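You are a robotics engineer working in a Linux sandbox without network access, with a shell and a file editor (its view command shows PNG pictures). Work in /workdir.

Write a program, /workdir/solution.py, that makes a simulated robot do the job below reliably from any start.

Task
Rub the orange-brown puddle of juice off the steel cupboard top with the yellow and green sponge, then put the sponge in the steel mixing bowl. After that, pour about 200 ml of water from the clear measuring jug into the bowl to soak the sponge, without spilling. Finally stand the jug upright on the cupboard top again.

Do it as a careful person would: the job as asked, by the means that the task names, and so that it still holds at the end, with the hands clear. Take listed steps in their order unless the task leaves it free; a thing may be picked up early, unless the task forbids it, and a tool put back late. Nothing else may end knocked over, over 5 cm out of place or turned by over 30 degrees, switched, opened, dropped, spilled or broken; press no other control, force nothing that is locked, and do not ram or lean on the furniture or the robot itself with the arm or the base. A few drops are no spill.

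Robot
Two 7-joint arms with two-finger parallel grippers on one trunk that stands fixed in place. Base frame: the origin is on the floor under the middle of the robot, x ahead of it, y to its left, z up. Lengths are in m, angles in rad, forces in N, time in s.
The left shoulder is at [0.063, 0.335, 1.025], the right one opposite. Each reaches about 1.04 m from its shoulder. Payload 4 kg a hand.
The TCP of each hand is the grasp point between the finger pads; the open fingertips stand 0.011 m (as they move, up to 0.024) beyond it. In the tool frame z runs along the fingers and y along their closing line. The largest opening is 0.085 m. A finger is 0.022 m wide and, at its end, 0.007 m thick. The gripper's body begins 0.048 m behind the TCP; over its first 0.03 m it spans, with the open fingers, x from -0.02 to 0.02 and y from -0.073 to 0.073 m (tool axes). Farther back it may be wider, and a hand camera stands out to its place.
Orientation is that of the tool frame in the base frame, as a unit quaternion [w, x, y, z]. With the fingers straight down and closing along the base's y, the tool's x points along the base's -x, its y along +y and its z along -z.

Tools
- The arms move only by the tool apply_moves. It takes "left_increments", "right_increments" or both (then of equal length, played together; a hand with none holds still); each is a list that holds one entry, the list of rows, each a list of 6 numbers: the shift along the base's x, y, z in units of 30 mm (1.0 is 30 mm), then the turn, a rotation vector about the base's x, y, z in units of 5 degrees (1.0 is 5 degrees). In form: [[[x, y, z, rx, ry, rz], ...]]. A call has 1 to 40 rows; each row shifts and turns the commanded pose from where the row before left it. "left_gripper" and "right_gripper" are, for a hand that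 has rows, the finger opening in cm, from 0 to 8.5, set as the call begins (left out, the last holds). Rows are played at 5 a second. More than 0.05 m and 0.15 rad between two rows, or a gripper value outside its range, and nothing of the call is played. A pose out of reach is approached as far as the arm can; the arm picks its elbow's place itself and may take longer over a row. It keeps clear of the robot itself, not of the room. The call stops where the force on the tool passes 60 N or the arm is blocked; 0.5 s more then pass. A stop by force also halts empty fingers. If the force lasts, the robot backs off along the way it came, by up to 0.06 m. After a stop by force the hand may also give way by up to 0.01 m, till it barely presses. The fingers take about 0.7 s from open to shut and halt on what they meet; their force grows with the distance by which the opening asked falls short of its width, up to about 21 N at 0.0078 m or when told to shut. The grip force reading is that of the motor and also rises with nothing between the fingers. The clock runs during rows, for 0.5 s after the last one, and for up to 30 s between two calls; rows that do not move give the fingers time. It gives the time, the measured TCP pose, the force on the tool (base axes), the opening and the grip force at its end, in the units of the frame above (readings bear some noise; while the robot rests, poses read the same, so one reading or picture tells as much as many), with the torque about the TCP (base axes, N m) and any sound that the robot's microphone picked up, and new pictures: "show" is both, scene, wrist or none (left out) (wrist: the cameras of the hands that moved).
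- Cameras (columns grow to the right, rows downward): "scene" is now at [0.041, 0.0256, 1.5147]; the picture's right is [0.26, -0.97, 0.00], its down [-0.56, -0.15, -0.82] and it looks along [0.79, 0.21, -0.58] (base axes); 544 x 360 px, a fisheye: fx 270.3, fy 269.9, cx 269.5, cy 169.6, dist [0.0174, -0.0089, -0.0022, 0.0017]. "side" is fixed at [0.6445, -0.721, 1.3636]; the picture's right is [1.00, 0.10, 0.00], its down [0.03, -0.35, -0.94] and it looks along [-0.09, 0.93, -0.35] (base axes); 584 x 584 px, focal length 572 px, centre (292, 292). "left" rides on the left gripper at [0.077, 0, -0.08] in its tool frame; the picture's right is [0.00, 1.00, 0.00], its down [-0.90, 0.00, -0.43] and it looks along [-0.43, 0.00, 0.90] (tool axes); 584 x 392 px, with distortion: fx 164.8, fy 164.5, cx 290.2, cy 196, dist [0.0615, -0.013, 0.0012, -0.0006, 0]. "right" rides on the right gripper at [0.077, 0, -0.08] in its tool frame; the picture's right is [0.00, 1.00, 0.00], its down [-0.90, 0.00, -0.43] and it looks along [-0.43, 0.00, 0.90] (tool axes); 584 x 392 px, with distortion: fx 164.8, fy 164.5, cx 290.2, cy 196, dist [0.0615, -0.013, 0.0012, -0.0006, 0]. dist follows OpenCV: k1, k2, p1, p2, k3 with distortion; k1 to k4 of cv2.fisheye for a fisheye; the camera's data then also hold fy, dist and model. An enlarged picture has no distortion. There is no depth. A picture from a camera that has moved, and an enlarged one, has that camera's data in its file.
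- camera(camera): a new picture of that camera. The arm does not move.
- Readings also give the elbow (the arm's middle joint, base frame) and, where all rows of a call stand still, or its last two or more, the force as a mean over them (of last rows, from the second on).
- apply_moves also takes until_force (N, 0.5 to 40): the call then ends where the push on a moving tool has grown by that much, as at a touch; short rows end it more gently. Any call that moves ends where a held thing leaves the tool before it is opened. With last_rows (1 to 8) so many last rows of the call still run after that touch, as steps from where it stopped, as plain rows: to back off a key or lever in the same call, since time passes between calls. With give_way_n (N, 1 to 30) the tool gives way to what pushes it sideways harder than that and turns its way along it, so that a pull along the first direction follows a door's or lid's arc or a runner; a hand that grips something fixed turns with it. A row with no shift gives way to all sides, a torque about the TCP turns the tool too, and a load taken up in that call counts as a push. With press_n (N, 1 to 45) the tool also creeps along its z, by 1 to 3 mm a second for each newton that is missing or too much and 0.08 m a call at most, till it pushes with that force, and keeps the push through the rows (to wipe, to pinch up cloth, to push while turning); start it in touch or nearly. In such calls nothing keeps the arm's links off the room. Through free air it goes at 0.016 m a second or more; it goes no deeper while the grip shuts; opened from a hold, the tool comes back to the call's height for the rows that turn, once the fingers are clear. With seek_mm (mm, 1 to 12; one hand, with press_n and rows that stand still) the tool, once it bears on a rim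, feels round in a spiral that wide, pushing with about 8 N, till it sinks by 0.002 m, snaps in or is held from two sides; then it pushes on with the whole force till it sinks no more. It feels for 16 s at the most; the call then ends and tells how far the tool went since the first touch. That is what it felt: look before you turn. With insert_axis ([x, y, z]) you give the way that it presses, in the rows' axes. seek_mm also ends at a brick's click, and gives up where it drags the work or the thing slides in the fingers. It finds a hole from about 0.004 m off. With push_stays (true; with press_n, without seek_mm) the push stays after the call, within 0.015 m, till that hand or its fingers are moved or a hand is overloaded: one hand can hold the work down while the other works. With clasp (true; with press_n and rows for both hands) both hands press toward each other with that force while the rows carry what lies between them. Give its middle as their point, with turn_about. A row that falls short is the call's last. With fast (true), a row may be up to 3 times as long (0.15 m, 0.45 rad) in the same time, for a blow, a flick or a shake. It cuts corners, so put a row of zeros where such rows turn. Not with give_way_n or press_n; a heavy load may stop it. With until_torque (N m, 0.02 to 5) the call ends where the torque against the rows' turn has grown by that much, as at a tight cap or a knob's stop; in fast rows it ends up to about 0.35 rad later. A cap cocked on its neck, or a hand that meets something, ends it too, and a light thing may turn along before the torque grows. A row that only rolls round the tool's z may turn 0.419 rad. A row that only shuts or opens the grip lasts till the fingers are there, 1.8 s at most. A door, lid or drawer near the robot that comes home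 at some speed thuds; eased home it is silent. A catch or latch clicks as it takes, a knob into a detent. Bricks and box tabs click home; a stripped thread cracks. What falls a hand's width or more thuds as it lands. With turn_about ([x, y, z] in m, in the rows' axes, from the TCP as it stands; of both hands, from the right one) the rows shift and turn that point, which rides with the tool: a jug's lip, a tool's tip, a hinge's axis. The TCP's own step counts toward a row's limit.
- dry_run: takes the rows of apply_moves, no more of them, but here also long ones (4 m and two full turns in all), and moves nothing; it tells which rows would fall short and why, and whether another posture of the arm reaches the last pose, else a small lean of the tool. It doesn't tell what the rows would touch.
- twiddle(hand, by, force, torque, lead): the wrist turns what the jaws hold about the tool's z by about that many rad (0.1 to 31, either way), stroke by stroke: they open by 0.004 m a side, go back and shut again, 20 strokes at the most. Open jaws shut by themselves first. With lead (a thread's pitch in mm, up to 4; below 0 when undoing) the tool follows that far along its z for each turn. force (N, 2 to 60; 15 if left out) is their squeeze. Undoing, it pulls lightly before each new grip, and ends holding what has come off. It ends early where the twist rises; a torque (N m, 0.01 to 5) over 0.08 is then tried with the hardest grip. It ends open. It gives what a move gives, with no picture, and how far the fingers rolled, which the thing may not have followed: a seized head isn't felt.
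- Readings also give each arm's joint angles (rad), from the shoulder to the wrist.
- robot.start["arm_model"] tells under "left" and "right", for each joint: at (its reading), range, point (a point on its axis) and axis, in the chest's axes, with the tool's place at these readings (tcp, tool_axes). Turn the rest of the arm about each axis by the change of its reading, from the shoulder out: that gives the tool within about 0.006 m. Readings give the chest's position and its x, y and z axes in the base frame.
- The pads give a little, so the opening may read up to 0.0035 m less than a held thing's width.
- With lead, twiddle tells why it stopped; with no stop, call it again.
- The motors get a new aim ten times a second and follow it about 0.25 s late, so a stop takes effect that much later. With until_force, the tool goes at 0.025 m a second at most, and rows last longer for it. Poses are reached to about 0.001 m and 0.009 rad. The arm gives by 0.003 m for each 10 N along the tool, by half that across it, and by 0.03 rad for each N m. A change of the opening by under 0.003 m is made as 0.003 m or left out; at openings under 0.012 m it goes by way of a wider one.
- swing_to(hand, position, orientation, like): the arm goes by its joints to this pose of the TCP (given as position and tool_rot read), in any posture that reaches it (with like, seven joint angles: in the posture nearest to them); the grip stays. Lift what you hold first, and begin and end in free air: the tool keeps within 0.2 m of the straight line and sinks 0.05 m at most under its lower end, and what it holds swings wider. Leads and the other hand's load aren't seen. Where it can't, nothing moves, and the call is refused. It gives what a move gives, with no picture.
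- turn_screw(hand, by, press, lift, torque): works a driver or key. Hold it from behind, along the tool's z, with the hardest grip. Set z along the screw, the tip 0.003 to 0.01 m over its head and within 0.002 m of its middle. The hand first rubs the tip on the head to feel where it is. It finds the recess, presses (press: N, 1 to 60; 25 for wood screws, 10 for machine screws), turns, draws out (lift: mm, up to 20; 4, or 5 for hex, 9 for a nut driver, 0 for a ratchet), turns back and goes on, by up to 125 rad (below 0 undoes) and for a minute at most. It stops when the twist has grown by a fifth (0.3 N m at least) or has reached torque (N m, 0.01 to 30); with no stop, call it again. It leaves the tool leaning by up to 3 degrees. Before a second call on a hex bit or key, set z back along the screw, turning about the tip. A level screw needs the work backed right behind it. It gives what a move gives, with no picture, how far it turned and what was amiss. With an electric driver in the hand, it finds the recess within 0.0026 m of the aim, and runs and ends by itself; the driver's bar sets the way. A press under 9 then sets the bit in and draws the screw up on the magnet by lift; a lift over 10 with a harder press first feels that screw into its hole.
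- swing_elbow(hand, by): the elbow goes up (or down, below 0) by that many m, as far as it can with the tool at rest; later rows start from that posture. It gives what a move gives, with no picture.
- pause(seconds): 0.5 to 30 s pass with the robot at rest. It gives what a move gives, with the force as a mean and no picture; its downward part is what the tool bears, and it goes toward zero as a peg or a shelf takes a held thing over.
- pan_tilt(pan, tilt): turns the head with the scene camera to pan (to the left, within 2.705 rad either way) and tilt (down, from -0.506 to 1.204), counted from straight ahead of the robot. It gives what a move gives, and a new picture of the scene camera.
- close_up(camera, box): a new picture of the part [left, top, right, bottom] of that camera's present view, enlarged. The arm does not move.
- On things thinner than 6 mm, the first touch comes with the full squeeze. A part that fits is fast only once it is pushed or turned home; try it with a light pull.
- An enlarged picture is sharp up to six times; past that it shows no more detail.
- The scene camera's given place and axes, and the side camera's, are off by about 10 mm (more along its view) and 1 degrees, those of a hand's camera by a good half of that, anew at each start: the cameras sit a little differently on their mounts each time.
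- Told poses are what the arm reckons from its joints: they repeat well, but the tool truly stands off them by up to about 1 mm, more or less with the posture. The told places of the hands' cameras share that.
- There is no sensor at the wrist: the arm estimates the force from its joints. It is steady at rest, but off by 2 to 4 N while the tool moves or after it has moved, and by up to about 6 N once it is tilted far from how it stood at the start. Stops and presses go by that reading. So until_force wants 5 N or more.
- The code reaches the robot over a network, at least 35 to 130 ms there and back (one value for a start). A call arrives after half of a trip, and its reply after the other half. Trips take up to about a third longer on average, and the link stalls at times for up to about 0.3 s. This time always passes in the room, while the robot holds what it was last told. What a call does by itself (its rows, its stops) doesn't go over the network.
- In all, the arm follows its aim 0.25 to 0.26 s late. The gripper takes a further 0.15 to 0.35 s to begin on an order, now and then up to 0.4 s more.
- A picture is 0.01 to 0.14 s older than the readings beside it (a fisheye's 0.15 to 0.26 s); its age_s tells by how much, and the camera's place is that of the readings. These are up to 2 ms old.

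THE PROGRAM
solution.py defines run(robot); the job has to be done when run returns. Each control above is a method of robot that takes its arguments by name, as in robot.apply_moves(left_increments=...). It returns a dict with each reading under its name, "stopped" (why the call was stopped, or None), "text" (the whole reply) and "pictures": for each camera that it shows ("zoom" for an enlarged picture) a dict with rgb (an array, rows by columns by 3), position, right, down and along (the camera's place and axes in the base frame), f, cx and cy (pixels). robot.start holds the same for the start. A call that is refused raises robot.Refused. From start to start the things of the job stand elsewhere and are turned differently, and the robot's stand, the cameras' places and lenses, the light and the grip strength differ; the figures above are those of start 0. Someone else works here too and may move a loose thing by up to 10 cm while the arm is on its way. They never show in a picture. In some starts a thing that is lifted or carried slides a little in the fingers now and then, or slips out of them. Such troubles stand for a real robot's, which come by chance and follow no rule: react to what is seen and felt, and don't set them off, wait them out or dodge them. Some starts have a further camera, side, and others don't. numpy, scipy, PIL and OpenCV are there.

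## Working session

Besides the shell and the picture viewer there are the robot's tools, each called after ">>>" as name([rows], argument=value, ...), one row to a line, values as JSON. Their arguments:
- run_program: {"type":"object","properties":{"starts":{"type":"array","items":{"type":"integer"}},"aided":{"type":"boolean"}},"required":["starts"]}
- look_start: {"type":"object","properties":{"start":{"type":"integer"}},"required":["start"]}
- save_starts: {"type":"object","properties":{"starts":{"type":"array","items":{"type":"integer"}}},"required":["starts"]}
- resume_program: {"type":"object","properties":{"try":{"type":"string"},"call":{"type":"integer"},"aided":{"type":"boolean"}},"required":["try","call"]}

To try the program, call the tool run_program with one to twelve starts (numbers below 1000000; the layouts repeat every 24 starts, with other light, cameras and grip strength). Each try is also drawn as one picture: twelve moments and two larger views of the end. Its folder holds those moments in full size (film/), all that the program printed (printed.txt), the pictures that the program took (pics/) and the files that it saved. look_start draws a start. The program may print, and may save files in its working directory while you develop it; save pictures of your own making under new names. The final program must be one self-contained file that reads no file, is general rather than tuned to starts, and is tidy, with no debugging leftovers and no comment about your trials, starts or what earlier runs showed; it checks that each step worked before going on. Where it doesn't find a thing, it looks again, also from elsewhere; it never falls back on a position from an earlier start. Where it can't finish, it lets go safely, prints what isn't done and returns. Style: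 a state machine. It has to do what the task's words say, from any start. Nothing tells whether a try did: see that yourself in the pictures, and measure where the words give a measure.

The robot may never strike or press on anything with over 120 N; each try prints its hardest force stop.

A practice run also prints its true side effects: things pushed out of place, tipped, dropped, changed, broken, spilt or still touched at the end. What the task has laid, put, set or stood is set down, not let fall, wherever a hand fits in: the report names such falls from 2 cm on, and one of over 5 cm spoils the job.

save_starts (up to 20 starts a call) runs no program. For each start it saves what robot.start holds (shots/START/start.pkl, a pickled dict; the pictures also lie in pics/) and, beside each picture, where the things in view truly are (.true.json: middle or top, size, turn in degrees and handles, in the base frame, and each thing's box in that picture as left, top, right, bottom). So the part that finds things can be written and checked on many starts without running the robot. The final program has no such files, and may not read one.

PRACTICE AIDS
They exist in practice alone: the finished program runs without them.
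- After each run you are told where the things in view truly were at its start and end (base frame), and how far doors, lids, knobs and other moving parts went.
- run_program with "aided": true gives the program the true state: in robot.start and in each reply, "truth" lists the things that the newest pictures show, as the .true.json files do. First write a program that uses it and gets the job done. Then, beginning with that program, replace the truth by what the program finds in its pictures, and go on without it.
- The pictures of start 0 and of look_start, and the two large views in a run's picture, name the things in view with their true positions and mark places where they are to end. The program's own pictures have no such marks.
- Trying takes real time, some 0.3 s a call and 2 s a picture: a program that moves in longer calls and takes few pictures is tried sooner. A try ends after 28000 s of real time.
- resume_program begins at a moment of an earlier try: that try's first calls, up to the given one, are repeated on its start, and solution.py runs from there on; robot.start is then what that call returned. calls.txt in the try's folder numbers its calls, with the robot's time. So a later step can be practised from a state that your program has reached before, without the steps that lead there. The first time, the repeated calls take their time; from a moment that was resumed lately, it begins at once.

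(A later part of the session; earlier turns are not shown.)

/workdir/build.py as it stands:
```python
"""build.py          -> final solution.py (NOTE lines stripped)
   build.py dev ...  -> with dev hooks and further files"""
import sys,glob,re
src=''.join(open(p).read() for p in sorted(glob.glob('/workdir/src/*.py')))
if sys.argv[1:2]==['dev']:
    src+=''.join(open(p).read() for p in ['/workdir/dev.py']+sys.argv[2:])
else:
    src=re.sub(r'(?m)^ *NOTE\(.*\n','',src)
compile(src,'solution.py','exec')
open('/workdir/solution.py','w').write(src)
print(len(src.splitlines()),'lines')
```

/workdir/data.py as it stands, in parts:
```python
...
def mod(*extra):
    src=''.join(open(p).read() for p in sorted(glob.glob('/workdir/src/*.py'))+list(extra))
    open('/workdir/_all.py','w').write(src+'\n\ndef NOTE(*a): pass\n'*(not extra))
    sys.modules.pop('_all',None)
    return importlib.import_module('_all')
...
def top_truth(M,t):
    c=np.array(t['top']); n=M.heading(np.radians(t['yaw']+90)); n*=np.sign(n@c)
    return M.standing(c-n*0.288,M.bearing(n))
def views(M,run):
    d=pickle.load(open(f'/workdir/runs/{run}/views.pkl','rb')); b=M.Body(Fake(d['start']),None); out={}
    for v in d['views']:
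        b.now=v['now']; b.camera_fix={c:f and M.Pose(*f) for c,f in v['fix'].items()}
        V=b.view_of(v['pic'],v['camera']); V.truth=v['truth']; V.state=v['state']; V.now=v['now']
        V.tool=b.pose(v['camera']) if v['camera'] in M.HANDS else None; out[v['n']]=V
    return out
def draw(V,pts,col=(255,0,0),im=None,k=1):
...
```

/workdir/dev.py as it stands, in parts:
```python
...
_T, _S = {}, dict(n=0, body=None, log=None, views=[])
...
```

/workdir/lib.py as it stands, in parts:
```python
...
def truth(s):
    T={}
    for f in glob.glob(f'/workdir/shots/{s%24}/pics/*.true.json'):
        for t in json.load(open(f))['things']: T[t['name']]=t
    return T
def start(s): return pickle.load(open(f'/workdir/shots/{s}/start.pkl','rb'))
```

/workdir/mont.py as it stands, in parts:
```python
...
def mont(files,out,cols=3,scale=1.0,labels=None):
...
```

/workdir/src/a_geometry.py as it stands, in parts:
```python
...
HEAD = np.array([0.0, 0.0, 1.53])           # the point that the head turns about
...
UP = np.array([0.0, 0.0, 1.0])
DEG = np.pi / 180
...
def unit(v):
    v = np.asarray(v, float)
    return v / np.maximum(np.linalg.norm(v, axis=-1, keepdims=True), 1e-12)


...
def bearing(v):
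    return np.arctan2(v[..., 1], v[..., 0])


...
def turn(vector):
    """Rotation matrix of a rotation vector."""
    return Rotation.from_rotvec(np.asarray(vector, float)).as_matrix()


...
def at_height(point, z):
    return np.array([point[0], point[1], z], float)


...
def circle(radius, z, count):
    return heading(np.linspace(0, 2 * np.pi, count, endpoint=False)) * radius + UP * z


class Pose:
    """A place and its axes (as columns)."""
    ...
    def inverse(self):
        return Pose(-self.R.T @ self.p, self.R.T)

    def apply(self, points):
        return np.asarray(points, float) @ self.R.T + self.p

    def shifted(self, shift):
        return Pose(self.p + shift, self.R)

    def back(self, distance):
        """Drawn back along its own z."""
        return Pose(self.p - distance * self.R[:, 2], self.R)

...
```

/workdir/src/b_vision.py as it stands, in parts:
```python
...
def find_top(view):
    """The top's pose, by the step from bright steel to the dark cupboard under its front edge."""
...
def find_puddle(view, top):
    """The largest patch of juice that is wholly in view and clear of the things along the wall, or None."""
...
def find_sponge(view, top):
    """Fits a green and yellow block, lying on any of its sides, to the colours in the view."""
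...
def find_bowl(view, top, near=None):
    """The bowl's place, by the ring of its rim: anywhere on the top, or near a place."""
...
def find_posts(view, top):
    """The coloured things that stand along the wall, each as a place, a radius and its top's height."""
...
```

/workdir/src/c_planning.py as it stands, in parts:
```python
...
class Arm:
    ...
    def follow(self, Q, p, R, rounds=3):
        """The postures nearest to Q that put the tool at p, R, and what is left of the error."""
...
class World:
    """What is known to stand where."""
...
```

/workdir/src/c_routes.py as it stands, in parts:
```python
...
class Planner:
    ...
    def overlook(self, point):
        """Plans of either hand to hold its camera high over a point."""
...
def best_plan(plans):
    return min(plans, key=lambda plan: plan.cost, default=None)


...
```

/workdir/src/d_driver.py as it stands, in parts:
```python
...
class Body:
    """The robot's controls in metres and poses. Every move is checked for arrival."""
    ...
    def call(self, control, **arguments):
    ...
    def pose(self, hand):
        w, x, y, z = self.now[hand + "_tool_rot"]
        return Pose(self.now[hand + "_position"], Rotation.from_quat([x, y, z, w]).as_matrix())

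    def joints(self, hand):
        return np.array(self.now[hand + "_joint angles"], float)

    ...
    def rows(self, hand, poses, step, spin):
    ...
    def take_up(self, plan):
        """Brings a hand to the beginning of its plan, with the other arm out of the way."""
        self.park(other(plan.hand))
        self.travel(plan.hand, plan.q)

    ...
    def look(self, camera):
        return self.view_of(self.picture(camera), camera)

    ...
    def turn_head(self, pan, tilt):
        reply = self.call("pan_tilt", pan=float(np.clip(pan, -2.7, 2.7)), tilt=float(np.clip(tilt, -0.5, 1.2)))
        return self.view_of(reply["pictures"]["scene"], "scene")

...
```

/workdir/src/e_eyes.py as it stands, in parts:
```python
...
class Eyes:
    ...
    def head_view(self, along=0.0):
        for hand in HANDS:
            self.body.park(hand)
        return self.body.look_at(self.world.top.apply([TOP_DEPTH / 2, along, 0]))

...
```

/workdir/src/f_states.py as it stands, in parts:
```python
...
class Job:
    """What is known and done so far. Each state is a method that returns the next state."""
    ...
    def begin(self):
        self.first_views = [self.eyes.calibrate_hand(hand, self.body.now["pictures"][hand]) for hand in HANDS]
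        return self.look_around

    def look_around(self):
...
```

>>> resume_program(try="019_start22", call=54)

```text
start 22: the program ran to its end; ended at 144 s after 5 calls; force stops 0; side effects: jug is still touched; picture: runs/020_start22/film.png
truly, at the start (base frame, m): sponge middle [0.698, 0.014, 0.916]; bowl top [0.586, 0.311, 0.904], turned 18.0 degrees; measuring jug middle [0.872, -0.065, 0.972], turned 57.0 degrees; steel mixing bowl middle [0.586, 0.311, 0.962], turned 18.0 degrees; steel cupboard top top [0.742, -0.05, 0.9], turned -90.0 degrees
truly, at the end (base frame, m): sponge middle [0.596, 0.311, 0.923]; bowl top [0.586, 0.311, 0.904], turned 18.0 degrees; measuring jug middle [0.871, -0.061, 0.978], turned 55.0 degrees; steel mixing bowl middle [0.586, 0.311, 0.962], turned 18.0 degrees; steel cupboard top top [0.742, -0.05, 0.9], turned -90.0 degrees; lid middle [0.99, 0.4, 1.006], turned -90.0 degrees; soda crystals tub middle [0.99, 0.4, 0.954], turned -90.0 degrees
truly, parts that move: left steel cupboard sliding door slides from 0 (shut) to 640 (open) mm: 0 at the start, 0 to 0 on the way, 0 at the end
every row is in reach
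every row is in reach
None [0.9116, 0.0082, 1.0122] [0.264, 0.976, 0.01, 0.998, 1.667, -0.309, -1.569] [0.166, 0.804, -0.233, 0.521] [1.6, 0.8, -6.2] [0.7, -0.22, -0.14]
stopped in row 8 (left hand): the arm was blocked; the commanded pose is now the measured one [0.9133, 0.0077, 1.0137] [0.311, 0.977, 0.115, 0.963, 1.765, -0.354, -1.735] [0.158, 0.811, -0.237, 0.51] [-0.2, 0.6, -2.6] [0.67, -0.02, 0.22]
None [0.9129, 0.0077, 1.016] [0.344, 0.979, 0.202, 0.929, 1.845, -0.41, -1.88] [0.157, 0.819, -0.238, 0.497] [0.7, 0.3, -5.7] [0.62, -0.2, -0.01]
time_s: 143.6
left_position: [0.9129, 0.0077, 1.016]
left_tool_rot: [0.157, 0.819, -0.238, 0.497]
left_contact_force: [0.7, 0.3, -5.7]
left_mean force: [0.74, 0.31, -5.68]
left_ft_torque: [0.62, -0.2, -0.01]
left_width: 0.0099
left_finger_force: 28.9
left_joint angles: [0.344, 0.979, 0.202, 0.929, 1.845, -0.41, -1.88]
left_elbow: [0.391, 0.2171, 1.258]
right_position: [-0.0714, -0.6215, 1.2344]
right_tool_rot: [0.001, 0.977, 0.213, -0.002]
right_contact_force: [0.7, -0.3, 1.3]
right_mean force: [0.78, -0.3, 1.3]
right_ft_torque: [-0.09, 0.19, -0.01]
right_width: 0.0851
right_finger_force: 0.1
right_joint angles: [-1.813, 0.044, 0.199, 1.208, -0.007, 1.887, 2.44]
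right_elbow: [0.0499, -0.348, 1.4451]
left joints allow a turn about the tool's z of: [5.585, -1.047]
chest position: [0.0002, -0.0001, 1.0247]
chest axes: [[1.0, 0.0, -0.0002], [0.0, 1.0, 0.0], [0.0002, 0.0, 1.0]]
head pan, tilt: [-0.089, 0.698]
stops so far: 1
```

```bash
cd /workdir && cat > exp/e22.py <<'E'


def run(robot):
    body = Body(robot, World()); arm = body.arms['left']
    def go(rows, **k):
        r = body.call('apply_moves', left_increments=[rows], **k); print(r['stopped'], r['left_position'], r['left_joint angles'], r['left_contact_force'], r['left_ft_torque'])
    q0 = body.joints('left'); p0 = body.pose('left')
    print('model', arm.follow(q0[None], (p0.p + UP*0.03)[None], p0.R[None], 8)[0])
    go([[0]*6]*7, left_gripper=2.8)
    go(body.rows('left', [p0.back(0.07)], 0.02, 0.1))
    go(body.rows('left', [p0.back(0.07).shifted([0, 0.13, 0]), p0.shifted([0.02, 0.13, 0])], 0.02, 0.1))
    go([[0,0,0.2,0,0,0]]*5+[[0]*6]*3)
    go([[0,0,-0.2,0,0,0]]*5+[[0]*6]*3)
    go(body.rows('left', [p0.back(0.07).shifted([0, 0.13, 0]), p0.back(0.07), p0], 0.02, 0.1))
    go([[0]*6]*7, left_gripper=0)
    print('lift')
    go([[0,0,0.2,0,0,0]]*5+[[0]*6]*3)
    go([[-0.2,0.1,0.2,0,0,0]]*5+[[0]*6]*3)
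    go([[0,0,1.0,0,0,0]]*3+[[0]*6]*3)
E
python build.py dev exp/e22.py
```

```text
1820 lines
```

>>> resume_program(try="019_start22", call=54)

```text
start 22: the program ran to its end; ended at 162 s after 10 calls; force stops 0; side effects: jug is still touched; picture: runs/021_start22/film.png
truly, at the start (base frame, m): sponge middle [0.698, 0.014, 0.916]; bowl top [0.586, 0.311, 0.904], turned 18.0 degrees; measuring jug middle [0.872, -0.065, 0.972], turned 57.0 degrees; steel mixing bowl middle [0.586, 0.311, 0.962], turned 18.0 degrees; steel cupboard top top [0.742, -0.05, 0.9], turned -90.0 degrees
truly, at the end (base frame, m): sponge middle [0.596, 0.311, 0.923]; bowl top [0.586, 0.311, 0.904], turned 18.0 degrees; measuring jug middle [0.842, -0.048, 1.121], turned 54.0 degrees; steel mixing bowl middle [0.586, 0.311, 0.962], turned 18.0 degrees; steel cupboard top top [0.742, -0.05, 0.9], turned -90.0 degrees; lid middle [0.99, 0.4, 1.006], turned -90.0 degrees; soda crystals tub middle [0.99, 0.4, 0.954], turned -90.0 degrees
model [[ 0.248  0.949 -0.022  1.001  1.66  -0.301 -1.551]]
None [0.9105, 0.0088, 1.0093] [0.227, 0.983, -0.065, 1.023, 1.543, -0.288, -1.4] [0.6, 4.6, 2.6] [-0.11, 0.39, -0.2]
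None [0.8574, 0.0433, 1.0333] [0.178, 0.817, -0.082, 1.311, 1.164, -0.337, -0.983] [1.1, 0.5, 1.5] [0.24, 0.22, 0.02]
None [0.9304, 0.1365, 1.0076] [0.054, 0.979, 0.003, 1.033, 1.574, -0.496, -1.384] [1.6, 0.7, 1.7] [-0.07, 0.3, -0.02]
None [0.9306, 0.1371, 1.0387] [0.073, 0.944, 0.049, 1.005, 1.655, -0.52, -1.511] [-0.1, 1.1, -0.3] [-0.05, -0.21, -0.05]
None [0.9302, 0.1366, 1.0083] [0.054, 0.977, 0.005, 1.035, 1.569, -0.496, -1.382] [0.8, 0.9, 3.9] [0.3, 0.58, 0.03]
None [0.9115, 0.0075, 1.0084] [0.206, 0.99, -0.115, 1.023, 1.527, -0.267, -1.342] [-0.7, 2.8, 1.8] [0.05, 0.19, -0.03]
None [0.9111, 0.0059, 1.0083] [0.208, 0.991, -0.117, 1.023, 1.52, -0.264, -1.332] [-0.5, 0.0, 1.7] [0.23, 0.13, -0.13]
lift
None [0.9125, 0.007, 1.0131] [0.251, 0.979, -0.021, 0.993, 1.682, -0.297, -1.557] [0.3, 0.2, -5.7] [0.61, -0.25, -0.12]
None [0.8821, 0.0231, 1.0713] [0.22, 0.836, -0.049, 1.127, 1.644, -0.305, -1.513] [0.3, 1.6, -6.4] [0.55, -0.35, -0.34]
None [0.8821, 0.0217, 1.1585] [0.358, 0.771, 0.262, 0.977, 1.909, -0.492, -2.002] [0.2, 0.8, -5.1] [0.61, -0.29, -0.05]
```

```bash
cd /workdir && for s in 9 22; do echo "--- $s"; awk '/== read_jug/{f=1} f' runs/019_start$s/log.txt | grep -E '^(jug|pour|gauge|==.*(stand|recover))' | cut -c1-200; done; echo; awk '/== fetch_jug/{f=1} f' runs/017_start10/log.txt | grep -E '^(pour|gauge|peak)' | cut -c1-200
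```

```text
--- 9
jug scene [0.741 0.587 0.928] yaw -84.2 tilt 0.6 fit 0.67 level 0.0712 (545 ml) wfit 0.71 | moved [-13.9  -4.   -2.3] [-0.3  0.4 -2.7] | err handle [-13.7  -4.4  -0.8] centre [-10.6  -4.   -0.3] yaw 1
gauge 545 ml wfit 0.71 hold [-96.1  -6.9 109. ]
pour 544.735 544.735 0.0 55.784
jug scene [0.727 0.605 0.931] yaw -83.0 tilt 0.9 fit 0.68 level 0.0541 (398 ml) wfit 0.70 | moved [-6.4 -4.7 -0.7] [ 0.2 -0.5 -1.7] | err handle [-8.7 -3.9 -0.5] centre [-8.9 -3.4 -0.2] yaw 0.0 trueti
gauge 398 ml wfit 0.70 hold [-96.1  -6.9 109. ]
pour 544.735 398.256 0.625 58.655
jug scene [0.73  0.608 0.928] yaw -101.0 tilt 0.2 fit 0.65 level 0.0451 (322 ml) wfit 0.64 | moved [-2.2 -3.2 -2.3] [0.2 0.3 0.5] | err handle [-8.3 -3.4 -0.5] centre [-7.5 -2.9 -0.6] yaw 1.0 truetilt
gauge 322 ml wfit 0.64 hold [-96.1  -6.9 109. ]
== stand_jug  t=215 call=75
== recover  t=224 call=80
== recover  t=224 call=80
== recover  t=224 call=80
== recover  t=224 call=80
== recover  t=224 call=80
== recover  t=224 call=80
== recover  t=224 call=80
== recover  t=224 call=80
== recover  t=224 call=80
== recover  t=224 call=80
== recover  t=224 call=80
== recover  t=224 call=80
== recover  t=224 call=80
== recover  t=224 call=80
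== recover  t=224 call=80
== recover  t=224 call=80
== recover  t=224 call=80
== recover  t=224 call=80
== recover  t=224 call=80
== recover  t=224 call=80
== recover  t=224 call=80
== recover  t=224 call=80
--- 22
jug scene [ 0.789 -0.135  0.929] yaw -148.1 tilt 1.9 fit 0.54 level 0.0711 (544 ml) wfit 0.71 | moved [ 4.1 -7.9 -0.5] [ 1.5  1.3 -4.7] | err handle [  4.7 -13.4   1.1] centre [  3.1 -11.7  -0.9] yaw 
gauge 544 ml wfit 0.71 hold [-96.1  -7.4 108. ]
pour 543.796 543.796 0.0 55.826
jug scene [ 0.733 -0.137  0.926] yaw -144.4 tilt 1.7 fit 0.57 level 0.0613 (459 ml) wfit 0.67 | moved [  8.5 -10.7  -5.6] [-1.2 -0.6 -1.1] | err handle [ 10.  -13.4  -6. ] centre [  8.7 -11.9  -7.6] y
gauge 459 ml wfit 0.67 hold [-96.1  -7.4 108. ]
pour 543.796 458.835 2.553 60.626
jug scene [ 0.797 -0.141  0.929] yaw -143.5 tilt 0.6 fit 0.56 level 0.0444 (316 ml) wfit 0.73 | moved [  9.7 -13.4  -1.2] [ 0.6  0.1 -0.1] | err handle [  7.9 -13.6  -0.7] centre [  6.6 -11.3  -2.8] y
gauge 316 ml wfit 0.73 hold [-96.1  -7.4 108. ]
== stand_jug  t=241 call=81
jug scene [ 0.796 -0.147  0.894] yaw -140.5 tilt 0.6 fit 0.55 level 0.0455 (326 ml) wfit 0.76 | err handle [  8.7 -14.   -5.3] centre [  9.  -12.8  -6.1] yaw -0.5 truetilt 0

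gauge 542 ml wfit 0.50 hold [-98.4  11.6 113. ]
gauge 539 ml wfit 0.48 hold [-102.7   18.   117. ]
pour 539.474 539.474 0.0 56.016
gauge 408 ml wfit 0.57 hold [-97.3  18.  112.4]
pour 539.474 408.404 0.831 59.103
gauge 342 ml wfit 0.50 hold [-97.8  20.7 113.4]
```

```bash
cd /workdir && for s in 1 3 9 22; do echo "--- $s"; grep -E '^(puddle|top|bowl|sponge|jug)' runs/019_start$s/log.txt | head -9 | cut -c1-230; done; cat shots/1/pics/000_scene.true.json | head -c 900
```

```text
--- 1
puddle [(array([ 0.552, -0.069,  0.9  ]), 1480)] [ 0.515 -0.075  0.9  ] 1485
top [0.457 0.013 0.9  ] -1.5 err [ 3.3 55.1]
jug scene [0.954 0.116 0.926] yaw -27.4 tilt 0.7 fit 0.55 level 0.0783 (606 ml) wfit 0.60 | err handle [ 0.5  4.3 25. ] centre [-0.4  3.6 25.4] yaw -1.4 truetilt 0
bowl scene [0.69  0.285 0.9  ] fit 0.53 seen 1.00 err [47.4 26.8]
sponge scene fit 0.88 at [ 0.711 -0.274  0.9  ] yaw -31 size [0.09  0.06  0.032] err [10.7 -7. ]
sponge right fit 0.95 at [ 0.701 -0.267  0.9  ] yaw -24 size [0.09  0.06  0.032] err [ 0.9 -0.1]
sponge right fit 0.96 at [ 0.701 -0.269  0.9  ] yaw -28 size [0.09  0.06  0.032] err [ 1.2 -1.9]
top [0.454 0.012 0.9  ] -1.0 err [-0.5 57.2]
jug scene [0.953 0.116 0.924] yaw -27.5 tilt 0.9 fit 0.56 level 0.0783 (607 ml) wfit 0.61 | err handle [-0.6  4.  23.8] centre [-1.5  3.1 24.2] yaw -1.5 truetilt 0
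--- 3
puddle [(array([ 0.551, -0.121,  0.9  ]), 1458)] [ 0.558 -0.145  0.9  ] 1536
top [ 0.455 -0.09   0.9  ] -0.6 err [0.6 7.3]
jug scene [ 0.954 -0.167  0.894] yaw -153.2 tilt 0.6 fit 0.68 level 0.0757 (583 ml) wfit 0.77 | err handle [ 2.  -2.6 -5. ] centre [ 2.7 -2.5 -5.7] yaw -0.2 truetilt 0
bowl scene [0.559 0.205 0.9  ] fit 0.81 seen 1.00 err [-0.1 -2.6]
sponge scene fit 0.94 at [ 0.553 -0.474  0.9  ] yaw -31 size [0.09  0.06  0.032] err [-1.5  0.8]
sponge right fit 0.93 at [ 0.555 -0.474  0.9  ] yaw -29 size [0.09  0.06  0.032] err [1.2 1. ]
sponge right fit 0.95 at [ 0.555 -0.474  0.9  ] yaw -28 size [0.09  0.06  0.032] err [0.7 0.9]
bowl right [0.559 0.21  0.9  ] fit 0.81 seen 0.67 err [-0.1  1.9]
top [ 0.455 -0.089  0.9  ] -0.5 err [1.  9.2]
--- 9
puddle [(array([0.513, 0.34 , 0.9  ]), 1564), (array([0.514, 0.343, 0.9  ]), 1462)] [0.511 0.353 0.9  ] 1597
top [0.42  0.286 0.9  ] 46.2 err [-11.6   4.8]
jug scene [0.821 0.583 0.903] yaw -81.0 tilt 0.9 fit 0.70 level 0.0715 (547 ml) wfit 0.75 | err handle [-11.1   0.5   1.9] centre [-11.4   0.4   2.8] yaw -0.0 truetilt 0
bowl scene [0.226 0.669 0.9  ] fit 0.78 seen 0.50 err [-16.5  -8.1]
sponge scene fit 0.93 at [0.827 0.361 0.9  ] yaw -110 size [0.09  0.06  0.032] err [3.6 2.8]
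sponge left fit 0.94 at [0.824 0.357 0.9  ] yaw -109 size [0.09  0.06  0.032] err [ 1.3 -0.8]
sponge left fit 0.94 at [0.825 0.356 0.9  ] yaw -108 size [0.09  0.06  0.032] err [ 1.8 -1.8]
bowl left [0.244 0.677 0.9  ] fit 0.70 seen 0.64 err [ 1.3 -0.1]
top [0.423 0.285 0.9  ] 46.4 err [-9.5  4.6]
--- 22
puddle [(array([ 0.552, -0.072,  0.9  ]), 1449)] [ 0.535 -0.051  0.9  ] 1452
top [ 0.456 -0.06   0.9  ] -1.3 err [  2.1 -16.9]
jug scene [ 0.868 -0.09   0.901] yaw -125.6 tilt 1.1 fit 0.59 level 0.0717 (549 ml) wfit 0.70 | err handle [  6.  -14.7   0.9] centre [  3.6 -12.8   0.7] yaw -2.6 truetilt 0
bowl scene [0.589 0.301 0.9  ] fit 0.74 seen 1.00 err [  3.2 -10.4]
sponge scene fit 0.95 at [0.703 0.006 0.9  ] yaw -79 size [0.09  0.06  0.032] err [ 5.4 -8.4]
sponge left fit 0.95 at [0.699 0.016 0.9  ] yaw -76 size [0.09  0.06  0.032] err [0.8 1.6]
sponge left fit 0.93 at [0.698 0.015 0.9  ] yaw -81 size [0.09  0.06  0.032] err [-0.   0.7]
bowl left [0.585 0.312 0.9  ] fit 0.77 seen 0.64 err [-0.7  0.6]
top [ 0.458 -0.06   0.9  ] -1.3 err [  3.8 -16.4]
{"time_s": 0.0, "things": [{"name": "sponge", "centre": [0.7, -0.267, 0.916], "corners": [[0.674, -0.22, 0.903], [0.646, -0.273, 0.903], [0.726, -0.314, 0.929], [0.754, -0.261, 0.903]], "top_z": 0.932, "box": [391, 193, 419, 224]}, {"name": "bowl", "top": [0.643, 0.258, 0.904], "size": [0.089, 0.089], "yaw": -84.0}, {"name": "measuring jug", "centre": [0.941, 0.119, 0.972], "size": [0.173, 0.12, 0.145], "yaw": 154.0, "tilt": 0, "foot_top_z": [0.9, 1.045], "handles": [[0.869, 0.155, 0.98]], "box": [287, 110, 324, 154]}, {"name": "steel mixing bowl", "centre": [0.643, 0.258, 0.962], "size": [0.26, 0.256, 0.125], "yaw": -84.0, "tilt": 0, "foot_top_z": [0.9, 1.025], "box": [196, 139, 286, 207]}, {"name": "steel cupboard top", "top":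 [0.742, -0.05, 0.9], "size": [1.59, 0.576], "yaw": -90.0}]}
```

```bash
cd /workdir && awk '/== carry_jug/{f=1} f' runs/019_start3/log.txt | grep -v truth: | head -14 | cut -c1-170; for s in 9 22; do awk '/== carry_jug/{f=1} f' runs/019_start$s/log.txt | grep -B1 -E '^bowl' | cut -c1-170; done
```

```text
== carry_jug  t=202 call=80
   #81 211.2 apply r n=40  p=[0.366 0.25  1.162] w=0.0099 F=[ 1. -2. -7.] q=[ 0.76  0.27 -0.21  1.67  2.17 -0.35 -1.92] 
   #82 picture pan_tilt 
bowl scene [0.48  0.227 0.9  ] fit 0.40 seen 0.47 err [-78.6  18.9]
== carry_jug  t=213 call=82
   #83 214.8 apply r n=6  p=[0.288 0.271 1.162] w=0.0099 F=[ 1. -2. -5.] q=[ 1.06  0.21 -0.09  1.75  2.35 -0.21 -2.2 ] 
   #84 picture pan_tilt 
bowl scene [0.46  0.114 0.9  ] fit 0.61 seen 0.18 err [-98.8 -94.4]
   #85 picture camera right
bowl right [0.574 0.3   0.9  ] fit 0.26 seen 1.00 err [14.8 91.8]
== recover  t=216 call=85
== go_on  t=216 call=85
== rest_jug  t=216 call=85
   #86 226.1 apply r n=40  p=[ 0.748 -0.252  1.173] w=0.0099 F=[-0. -1. -6.] q=[-0.25  0.91  0.16  0.51  1.96 -1.7  -1.63] 
   #59 picture pan_tilt 
bowl scene [0.235 0.674 0.9  ] fit 0.64 seen 0.62 err [-7.6 -3.3]
--
   #68 picture pan_tilt 
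bowl scene [0.234 0.674 0.9  ] fit 0.66 seen 0.61 err [-9.3 -3. ]
   #65 picture pan_tilt 
bowl scene [0.587 0.308 0.9  ] fit 0.69 seen 1.00 err [ 0.7 -2.8]
--
   #74 picture pan_tilt 
bowl scene [0.588 0.308 0.9  ] fit 0.68 seen 1.00 err [ 1.7 -2.8]
```

```bash
cd /workdir && python - <<'E'
import sys; sys.path.insert(0,'/workdir')
import data,cv2,numpy as np,mont
M=data.mod(); from _all import *
ims=[];lab=[]
for run,ns in (('019_start3',(82,84,85)),('019_start9',(59,)),('019_start22',(65,)),('019_start3',(79,))):
    V=data.views(M,run)
    for n in ns:
        v=V[n]; c=at_height(v.truth['steel mixing bowl']['centre'],0.9)
        ims.append(data.draw(v,c+circle(0.124,0.119,24))[...,::-1]); lab.append(f'{run} {n}')
mont.mont(ims,'/workdir/v/a.png',3,labels=lab)
E
```

```text
(no output)
```

View /workdir/v/a.png

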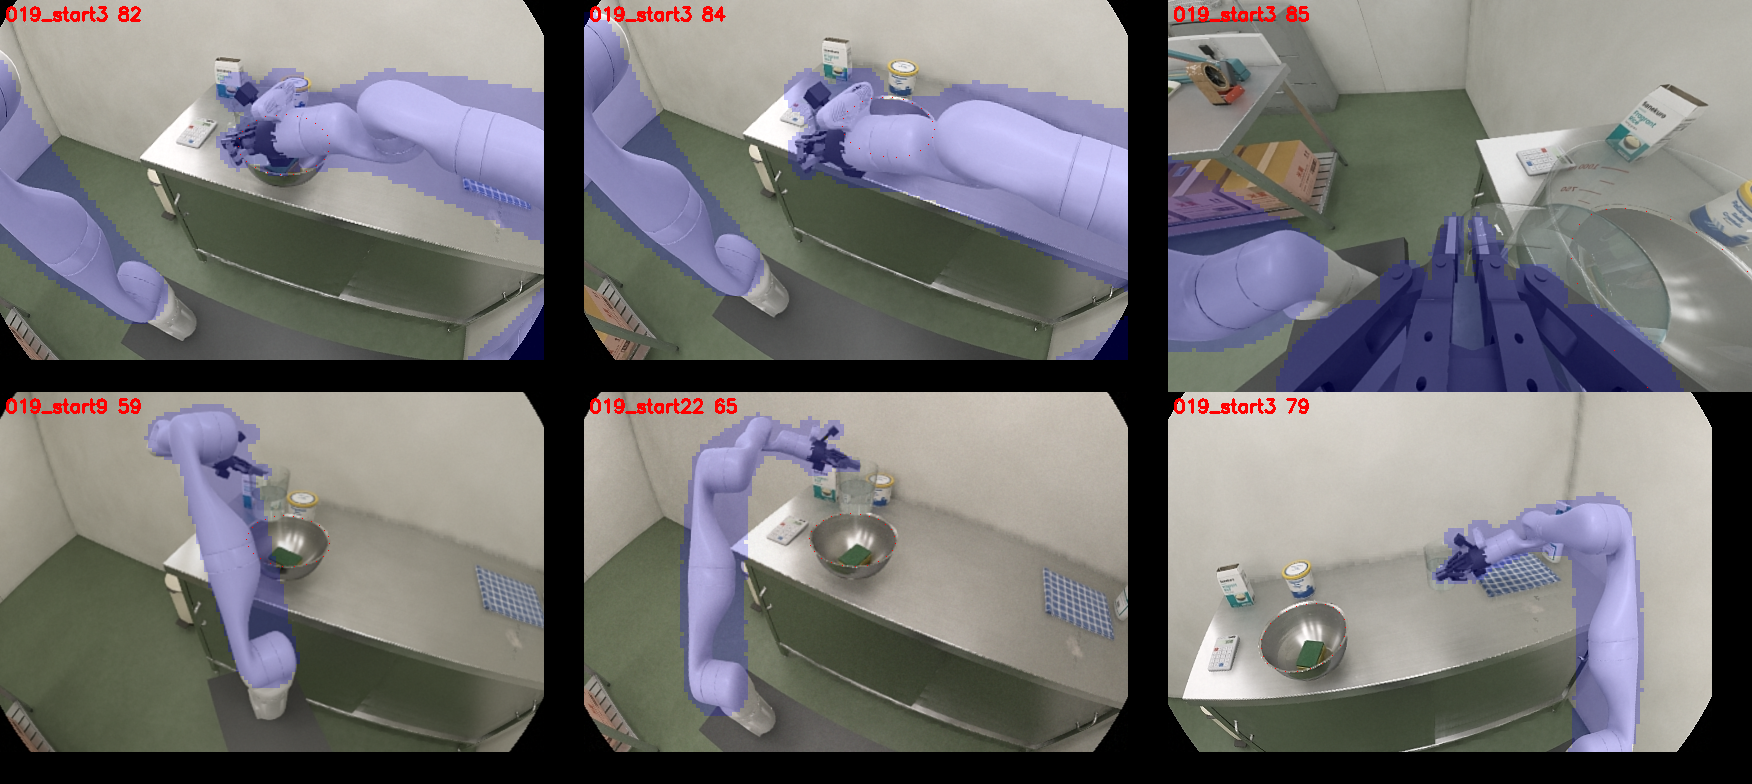

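```bash
cd /workdir && awk '/== stand_jug/{f=1} f' runs/019_start9/log.txt | grep -v truth: | head -10 | cut -c1-170; python - <<'E'
import sys; sys.path.insert(0,'/workdir')
import data,cv2,numpy as np,mont,pickle
M=data.mod(); from _all import *
np.set_printoptions(precision=3,suppress=True)
V=data.views(M,'019_start9'); print([(n,v.state,v.camera) for n,v in V.items()][:40])
d=pickle.load(open('runs/019_start9/views.pkl','rb'))
for n,v in V.items():
    if v.state=='survey' and v.model=='fisheye':
        top=find_top(v); print(n,[ (p.round(3),round(t,3)) for p,r,t in find_posts(v,top)])
E
```

```text
== stand_jug  t=215 call=75
   #76 216.0 apply l n=1  p=[0.746 0.707 1.035] w=0.0099 F=[-0.  0. -6.] q=[-0.83  0.82 -0.09  1.16  1.99 -0.8  -1.53] 
   #77 218.8 apply l n=11 {'until_force': 6} p=[0.745 0.708 1.01 ] w=0.0099 F=[ 1.  1. -4.] q=[-0.84  0.85 -0.1   1.19  1.95 -0.79 -1.48] stopped in row 11 (left hand): t
   #78 221.2 apply l n=7 {'left_gripper': 2.8} p=[0.745 0.707 1.01 ] w=0.0284 F=[ 1.  3. -2.] q=[-0.83  0.85 -0.1   1.18  1.96 -0.79 -1.48] 
   #79 223.0 apply l n=6  p=[0.684 0.716 1.045] w=0.0284 F=[ 1. -0. -2.] q=[-0.92  0.73 -0.08  1.3   1.96 -0.87 -1.45] 
   #80 224.3 apply l n=3  p=[0.686 0.716 1.14 ] w=0.0284 F=[-0.  1. -2.] q=[-0.89  0.65 -0.04  1.12  2.09 -1.   -1.72] 
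== go_on  t=224 call=80
== survey  t=224 call=80
== recover  t=224 call=80
== go_on  t=224 call=80
[(6, 'look_around', 'scene'), (7, 'survey', 'scene'), (8, 'survey', 'scene'), (12, 'fetch_sponge', 'left'), (14, 'fetch_sponge', 'left'), (26, 'check_top', 'scene'), (27, 'check_top', 'scene'), (29, 'stow_sponge', 'left'), (35, 'stow_sponge', 'left'), (39, 'survey', 'scene'), (40, 'survey', 'scene'), (46, 'fetch_jug', 'left'), (47, 'fetch_jug', 'left'), (49, 'fetch_jug', 'left'), (50, 'fetch_jug', 'left'), (56, 'read_jug', 'scene'), (57, 'read_jug', 'scene'), (59, 'carry_jug', 'scene'), (65, 'read_jug', 'scene'), (66, 'read_jug', 'scene'), (68, 'carry_jug', 'scene'), (74, 'read_jug', 'scene'), (75, 'read_jug', 'scene')]
7 [(array([0.418, 0.948, 0.971]), np.float64(1.02)), (array([1.304, 0.097, 1.095]), np.float64(1.123))]
39 [(array([0.415, 0.95 , 0.973]), np.float64(1.023)), (array([1.308, 0.1  , 1.094]), np.float64(1.122))]
```

```bash
cd /workdir && cat > exp/e23.py <<'E'


def run(robot):
    for t in robot.start.get('truth', []) or []: _T[t['name']] = t
    job = Job(robot); body = job.body
    job.begin(); job.look_around()
    top, rough = job.world.top, job.juice.mean(0)
    seen = [find_puddle(view, top) for view in job.first_views]
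    seen = [(p.mean(0), len(p), v.pose.p) for p, v in zip(seen, job.first_views) if p is not None]
    line = rough - HEAD; pan, tilt = bearing(line), np.arctan2(-line[2], np.hypot(line[0], line[1]))
    for a, d in ((0, 0), (-0.8, -0.35), (-1.1, 0.3), (1.1, 0.3), (0.8, -0.35)):
        body.turn_head(pan + a, tilt + d)
    job.eyes.head_view()
    plan = best_plan(job.planner.overlook(rough)); body.take_up(plan)
    p = find_puddle(body.look(plan.hand), top)
    _pickle.dump(dict(views=_S['views'], seen=seen, rough=rough, over=None if p is None else p.mean(0), start={k: v for k, v in robot.start.items() if k != 'pictures'}), open('views.pkl', 'wb'))
E
python build.py dev exp/e23.py
```

```text
1817 lines
```

>>> run_program(starts=[1,3,9,22,4,8,13,16,17,20], aided=true)

```text
start 1: the program ran to its end; ended at 44 s after 18 calls; force stops 0; side effects: none; picture: runs/022_start1/film.png
truly, at the start (base frame, m): sponge middle [0.7, -0.267, 0.916]; bowl top [0.643, 0.258, 0.904], turned -84.0 degrees; measuring jug middle [0.941, 0.119, 0.972], turned 154.0 degrees; steel mixing bowl middle [0.643, 0.258, 0.962], turned -84.0 degrees; steel cupboard top top [0.742, -0.05, 0.9], turned -90.0 degrees
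truly, at the end (base frame, m): sponge middle [0.7, -0.267, 0.916]; bowl top [0.643, 0.258, 0.904], turned -84.0 degrees; measuring jug middle [0.941, 0.119, 0.972], turned 154.0 degrees; steel mixing bowl middle [0.643, 0.258, 0.962], turned -84.0 degrees; steel cupboard top top [0.742, -0.05, 0.9], turned -90.0 degrees

start 3: the program ran to its end; ended at 42 s after 17 calls; force stops 0; side effects: none; picture: runs/022_start3/film.png
truly, at the start (base frame, m): sponge middle [0.554, -0.475, 0.916]; bowl top [0.559, 0.208, 0.904], turned -11.0 degrees; measuring jug middle [0.964, -0.159, 0.972], turned 27.0 degrees; steel mixing bowl middle [0.559, 0.208, 0.962], turned -11.0 degrees; steel cupboard top top [0.742, -0.1, 0.9], turned -90.0 degrees
truly, at the end (base frame, m): sponge middle [0.554, -0.475, 0.916]; bowl top [0.559, 0.208, 0.904], turned -11.0 degrees; measuring jug middle [0.964, -0.159, 0.972], turned 27.0 degrees; steel mixing bowl middle [0.559, 0.208, 0.962], turned -11.0 degrees; steel cupboard top top [0.742, -0.1, 0.9], turned -90.0 degrees

start 9: the program ran to its end; ended at 40 s after 16 calls; force stops 0; side effects: none; picture: runs/022_start9/film.png
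truly, at the start (base frame, m): sponge middle [0.823, 0.358, 0.916]; bowl top [0.243, 0.677, 0.904], turned 30.0 degrees; measuring jug middle [0.829, 0.598, 0.972], turned 99.0 degrees; steel mixing bowl middle [0.243, 0.677, 0.962], turned 30.0 degrees; steel cupboard top top [0.631, 0.489, 0.9], turned -45.0 degrees
truly, at the end (base frame, m): sponge middle [0.823, 0.358, 0.916]; measuring jug middle [0.829, 0.598, 0.972], turned 99.0 degrees; steel mixing bowl middle [0.243, 0.677, 0.962], turned 30.0 degrees; steel cupboard top top [0.631, 0.489, 0.9], turned -45.0 degrees

start 22: the program ran to its end; ended at 45 s after 18 calls; force stops 0; side effects: none; picture: runs/022_start22/film.png
truly, at the start (base frame, m): sponge middle [0.698, 0.014, 0.916]; bowl top [0.586, 0.311, 0.904], turned 18.0 degrees; measuring jug middle [0.872, -0.065, 0.972], turned 57.0 degrees; steel mixing bowl middle [0.586, 0.311, 0.962], turned 18.0 degrees; steel cupboard top top [0.742, -0.05, 0.9], turned -90.0 degrees
truly, at the end (base frame, m): sponge middle [0.698, 0.014, 0.916]; bowl top [0.586, 0.311, 0.904], turned 18.0 degrees; measuring jug middle [0.872, -0.065, 0.972], turned 57.0 degrees; steel mixing bowl middle [0.586, 0.311, 0.962], turned 18.0 degrees; steel cupboard top top [0.742, -0.05, 0.9], turned -90.0 degrees

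start 4: the program ran to its end; ended at 43 s after 17 calls; force stops 0; side effects: none; picture: runs/022_start4/film.png
truly, at the start (base frame, m): sponge middle [0.696, -0.339, 0.916]; bowl top [0.645, 0.295, 0.904], turned 17.0 degrees; measuring jug middle [0.794, -0.111, 0.972], turned 156.0 degrees; steel mixing bowl middle [0.645, 0.295, 0.962], turned 17.0 degrees; steel cupboard top top [0.792, -0.1, 0.9], turned -90.0 degrees
truly, at the end (base frame, m): sponge middle [0.696, -0.339, 0.916]; bowl top [0.645, 0.295, 0.904], turned 17.0 degrees; measuring jug middle [0.794, -0.111, 0.972], turned 156.0 degrees; steel mixing bowl middle [0.645, 0.295, 0.962], turned 17.0 degrees; steel cupboard top top [0.792, -0.1, 0.9], turned -90.0 degrees

start 8: the program ran to its end; ended at 41 s after 18 calls; force stops 0; side effects: none; picture: runs/022_start8/film.png
truly, at the start (base frame, m): sponge middle [0.782, -0.199, 0.916]; bowl top [0.633, 0.38, 0.904], turned -60.0 degrees; measuring jug middle [0.842, -0.004, 0.972], turned 139.0 degrees; steel mixing bowl middle [0.633, 0.38, 0.962], turned -60.0 degrees; steel cupboard top top [0.792, 0.0, 0.9], turned -90.0 degrees; spray bottle trigger middle [0.861, -0.68, 1.125], turned to -0.0 degrees (shut 0.0, open 20.0)
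truly, at the end (base frame, m): sponge middle [0.782, -0.199, 0.916]; bowl top [0.633, 0.38, 0.904], turned -60.0 degrees; measuring jug middle [0.842, -0.004, 0.972], turned 139.0 degrees; steel mixing bowl middle [0.633, 0.38, 0.962], turned -60.0 degrees; steel cupboard top top [0.792, 0.0, 0.9], turned -90.0 degrees
truly, parts that move: spray bottle trigger turns from 0 (shut) to 20 (open) degrees: -0 at the start, -0 to -0 on the way, -0 at the end

start 13: the program ran to its end; ended at 41 s after 17 calls; force stops 0; side effects: none; picture: runs/022_start13/film.png
truly, at the start (base frame, m): sponge middle [0.664, -0.197, 0.916]; bowl top [0.628, 0.191, 0.904], turned 34.0 degrees; measuring jug middle [0.928, -0.262, 0.972], turned -166.0 degrees; steel mixing bowl middle [0.628, 0.191, 0.962], turned 34.0 degrees; steel cupboard top top [0.792, -0.05, 0.9], turned -90.0 degrees
truly, at the end (base frame, m): sponge middle [0.664, -0.197, 0.916]; bowl top [0.628, 0.191, 0.904], turned 34.0 degrees; measuring jug middle [0.928, -0.262, 0.972], turned -166.0 degrees; steel mixing bowl middle [0.628, 0.191, 0.962], turned 34.0 degrees; steel cupboard top top [0.792, -0.05, 0.9], turned -90.0 degrees

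start 16: the program ran to its end; ended at 41 s after 16 calls; force stops 0; side effects: none; picture: runs/022_start16/film.png
truly, at the start (base frame, m): sponge middle [0.465, -0.592, 0.916]; measuring jug middle [0.626, -0.8, 0.972], turned 139.0 degrees; steel mixing bowl middle [0.709, -0.213, 0.962], turned 167.0 degrees; steel cupboard top top [0.525, -0.595, 0.9], turned -135.0 degrees
truly, at the end (base frame, m): sponge middle [0.465, -0.592, 0.916]; measuring jug middle [0.626, -0.8, 0.972], turned 139.0 degrees; steel mixing bowl middle [0.709, -0.213, 0.962], turned 167.0 degrees; steel cupboard top top [0.525, -0.595, 0.9], turned -135.0 degrees

start 17: the program ran to its end; ended at 40 s after 17 calls; force stops 0; side effects: none; picture: runs/022_start17/film.png
truly, at the start (base frame, m): sponge middle [0.781, -0.314, 0.916]; bowl top [0.634, 0.323, 0.904], turned -151.0 degrees; measuring jug middle [0.718, -0.129, 0.972], turned -48.0 degrees; steel mixing bowl middle [0.634, 0.323, 0.962], turned -151.0 degrees; steel cupboard top top [0.742, -0.1, 0.9], turned -90.0 degrees
truly, at the end (base frame, m): sponge middle [0.781, -0.314, 0.916]; measuring jug middle [0.718, -0.129, 0.972], turned -48.0 degrees; steel mixing bowl middle [0.634, 0.323, 0.962], turned -151.0 degrees; steel cupboard top top [0.742, -0.1, 0.9], turned -90.0 degrees

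start 20: the program ran to its end; ended at 44 s after 18 calls; force stops 0; side effects: none; picture: runs/022_start20/film.png
truly, at the start (base frame, m): sponge middle [0.655, 0.041, 0.916]; measuring jug middle [0.86, 0.035, 0.972], turned 165.0 degrees; steel mixing bowl middle [0.68, 0.298, 0.962], turned -95.0 degrees; steel cupboard top top [0.742, 0.0, 0.9], turned -90.0 degrees
truly, at the end (base frame, m): sponge middle [0.655, 0.041, 0.916]; measuring jug middle [0.86, 0.035, 0.972], turned 165.0 degrees; steel mixing bowl middle [0.68, 0.298, 0.962], turned -95.0 degrees; steel cupboard top top [0.742, 0.0, 0.9], turned -90.0 degrees
```

```bash
cd /workdir && cat > exp/cal2.py <<'E'
import sys; sys.path.insert(0,'/workdir')
import data,cv2,numpy as np,pickle,glob
from scipy.optimize import least_squares
M=data.mod(); from _all import *
np.set_printoptions(precision=1,suppress=True,linewidth=200)
for run in sorted(glob.glob('runs/022_*')):
    run=run[5:]; V=data.views(M,run); d=pickle.load(open(f'runs/{run}/views.pkl','rb'))
    H=[v for v in V.values() if v.camera=='scene']; top=find_top(H[0])
    T=H[-1].truth; bowl=np.array(T['steel mixing bowl']['centre']); sp=np.array(T['sponge']['centre']); tt=data.top_truth(M,T['steel cupboard top'])
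    first=max(d['seen'],key=lambda s:s[1])[0] if d['seen'] else None
    print(run,'first-over',[((s[0]-d['over'])*1000)[:2] for s in d['seen']])
    sights=[]
    for v in H[-6:-1]:
        p=find_puddle(v,top)
        if p is not None: sights.append((v.told,unit(v.told.inverse().apply(p.mean(0)))))
    for name,place,sig in (('over',d['over'],0.002),('first',first,0.004),('self',d['rough'],0.05)):
        if place is None: continue
        def misfit(x):
            fix=Pose(x[:3],turn(x[3:6])); pl=place+[x[6],x[7],0]
            e=[unit((told*fix).inverse().apply(pl))-way for told,way in sights]
            return np.concatenate([np.ravel(e)/0.0015,x/[0.01,0.01,0.02,DEG,DEG,DEG,sig,sig]])
        r=least_squares(misfit,np.zeros(8),x_scale=0.01); x=r.x
        v=H[-1]; v.pose=v.told*Pose(x[:3],turn(x[3:6])); t2=find_top(v); b=find_bowl(v,t2); s=find_sponge(v,t2)
        print('  ',name,len(sights),'rms %.1f'%np.sqrt(np.mean(r.fun[:-8]**2)*1.5),x[:3]*1000,x[3:6]/DEG,'puddle',(place[:2]+x[6:]-d['over'][:2])*1000,'bowl',(b-bowl)[:2]*1000 if b is not None else None,'sponge',(s.pose.p-sp)[:2]*1000,'top',(t2.p-tt.p)[:2]*1000)
E
python exp/cal2.py
```

```text
022_start1 first-over [array([-0.4,  2.3])]
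   over 5 rms 0.4 [ 5.7 -4.8 24.4] [ 1.1 -0.3 -1.4] puddle [ 1.2 -0.5] bowl [ 0.5 -1.3] sponge [ 1.4 -3.4] top [ 1.9 12.9]
   first 5 rms 0.4 [ 5.5 -4.7 23.8] [ 1.1 -0.3 -1.4] puddle [ 2.  -0.4] bowl [ 1.7 -0.3] sponge [ 2.9 -4.1] top [ 2.6 12.6]
   self 5 rms 0.4 [ 6.  -4.6 23.2] [ 1.2 -0.3 -1.4] puddle [ 2.8 -0.9] bowl [ 3.  -0.3] sponge [ 3.9 -4.8] top [ 3.6 12. ]
022_start13 first-over [array([0.3, 3.6])]
   over 5 rms 0.3 [1.9 4.7 8.6] [ 0.6  0.1 -0.1] puddle [-1.3 -0.9] bowl [3.4 1. ] sponge [ 5.5 -2.4] top [1.1 9.1]
   first 5 rms 0.3 [1.8 4.6 9.4] [ 0.5  0.1 -0.1] puddle [-2.5 -0.7] bowl [2.  0.7] sponge [ 3.4 -1.9] top [-0.4  4.7]
   self 5 rms 0.1 [ 2.8  4.5 10.1] [ 0.4  0.1 -0.1] puddle [-3.7 -1.5] bowl [ 1.  -0.4] sponge [ 1.5 -2.6] top [-1.4  4.3]
022_start16 first-over [array([0.3, 2.6]), array([0.5, 2.6])]
   over 5 rms 0.2 [ 1.3 -2.3 -6.2] [-0.3  1.1 -0.6] puddle [-0.2  0.5] bowl [1.7 0.1] sponge [ 1.4 -3.9] top [ 7.3 10.3]
   first 5 rms 0.1 [ 0.8 -2.4 -5.5] [-0.4  1.1 -0.7] puddle [-0.5  1.6] bowl [0.4 0.7] sponge [ 0.8 -2. ] top [3.7 7.6]
   self 5 rms 0.1 [ 1.1 -2.4 -5.5] [-0.4  1.1 -0.7] puddle [-0.7  1.4] bowl [0.5 0.8] sponge [ 0.6 -2.6] top [3.5 7.5]
022_start17 first-over [array([-4., -4.])]
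   over 5 rms 0.5 [-1.   0.9 -0.8] [0.7 0.2 1.3] puddle [-2.2 -1.7] bowl [3.1 5.4] sponge [8.1 0.1] top [ 3.  12.1]
   first 5 rms 0.1 [0.8 0.5 0.9] [0.6 0.2 1.4] puddle [-4.8 -2.9] bowl [1.5 1.8] sponge [ 3.4 -0.6] top [ 0.6 11.3]
   self 5 rms 0.1 [0.6 0.5 1.2] [0.6 0.2 1.4] puddle [-5.1 -2.6] bowl [0.8 1.9] sponge [1.7 0. ] top [ 0.5 11.4]
022_start20 first-over [array([-2.3, -0.6])]
   over 5 rms 0.3 [ 3.   1.3 -1.7] [0.4 0.3 0.4] puddle [-0.5  0.1] bowl [ 4.7 -0.4] sponge [ 5.4 -2.5] top [-2.2 14.7]
   first 5 rms 0.2 [ 3.1  1.1 -1. ] [0.3 0.3 0.4] puddle [-1.6  0.1] bowl [ 3.3 -1.2] sponge [ 4.4 -2.3] top [-3.  14.5]
   self 5 rms 0.2 [ 2.9  1.2 -1.1] [0.3 0.3 0.4] puddle [-1.4  0.2] bowl [ 3.5 -0.9] sponge [ 4.5 -2.2] top [-2.7 14.7]
022_start22 first-over [array([-7.3, -3.5])]
   over 5 rms 0.6 [ 10.3  -9.4 -10.5] [-0.   0.2 -1. ] puddle [-2.4 -0.9] bowl [3.4 5.3] sponge [8.8 1.5] top [ 3.6 17. ]
   first 5 rms 0.3 [11.5 -9.9 -7.6] [-0.3  0.2 -0.9] puddle [-6.3 -1.6] bowl [-0.4  2.1] sponge [2.4 0.3] top [ 0.3 11. ]
   self 5 rms 0.3 [11.1 -9.9 -7.8] [-0.3  0.2 -0.9] puddle [-6.  -1.2] bowl [-0.3  2.5] sponge [3.1 0.9] top [ 1.  10.8]
022_start3 first-over [array([-9.4, -0.5])]
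   over 5 rms 0.5 [-7.   3.1 -4.6] [ 0.5 -1.2  0.2] puddle [-2.6 -1.2] bowl [4.2 0.9] sponge [ 5.2 -3.5] top [ 5.2 11.4]
   first 5 rms 0.2 [-5.8  2.6 -1.4] [ 0.2 -1.2  0.3] puddle [-7.2 -1.5] bowl [ 0.3 -2. ] sponge [-0.7 -1.5] top [1.7 5.6]
   self 5 rms 0.2 [-5.7  2.7 -2. ] [ 0.2 -1.2  0.3] puddle [-6.3 -1.8] bowl [ 1.1 -1.9] sponge [ 0.4 -2.3] top [ 1.9 11. ]
022_start4 first-over [array([-21. ,   1.8])]
   over 5 rms 1.4 [ -9.2   9.2 -24.9] [ 0.5 -0.2  0.3] puddle [-6.  -0.2] bowl [16.4  7.1] sponge [19.4 -9. ] top [12.4 25.9]
   first 5 rms 0.3 [ -7.8   8.5 -16.2] [-0.3 -0.2  0.3] puddle [-19.4   1.1] bowl [ 1.8 -1. ] sponge [ 1.2 -1.2] top [1.7 9.9]
   self 5 rms 0.2 [ -7.7   8.5 -16.8] [-0.2 -0.2  0.3] puddle [-18.5   0.9] bowl [ 2.9 -0.7] sponge [ 2.8 -1.9] top [2.4 9.8]
022_start8 first-over [array([-36.9, -10.3])]
   over 5 rms 2.2 [ -9.1   6.4 -28.5] [ 1.1  0.6 -0.9] puddle [-9.4 -4.5] bowl [44.7 26. ] sponge [37.7 -6.1] top [17.  40.7]
   first 5 rms 0.3 [ -3.2   4.8 -13.8] [-0.3  0.6 -0.6] puddle [-31.7  -8.6] bowl [ 3.3 -2.4] sponge [ 1.6 -1.7] top [-1.   8.6]
   self 5 rms 0.1 [ -3.7   5.  -15.4] [-0.1  0.6 -0.7] puddle [-29.2  -8.3] bowl [6.4 0.4] sponge [ 5.7 -2.9] top [ 1.9 12.5]
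022_start9 first-over [array([ -6. , -10.9]), array([-5.1, -7.5])]
   over 5 rms 1.0 [3.  2.1 3.6] [0.4 0.8 1.3] puddle [-1.8 -4.1] bowl [2.8 8. ] sponge [15.2  5.9] top [-9.6 20.5]
   first 5 rms 0.3 [5.9 1.9 8.1] [-0.   0.8  1.5] puddle [-6.7 -9.8] bowl [ 2.4 -2. ] sponge [ 1.9 -2.9] top [-8.4 11.9]
   self 5 rms 0.3 [5.6 1.9 8.1] [-0.   0.8  1.5] puddle [-6.8 -9.6] bowl [ 1.9 -2. ] sponge [ 2.1 -1.6] top [-8.7 12. ]
```

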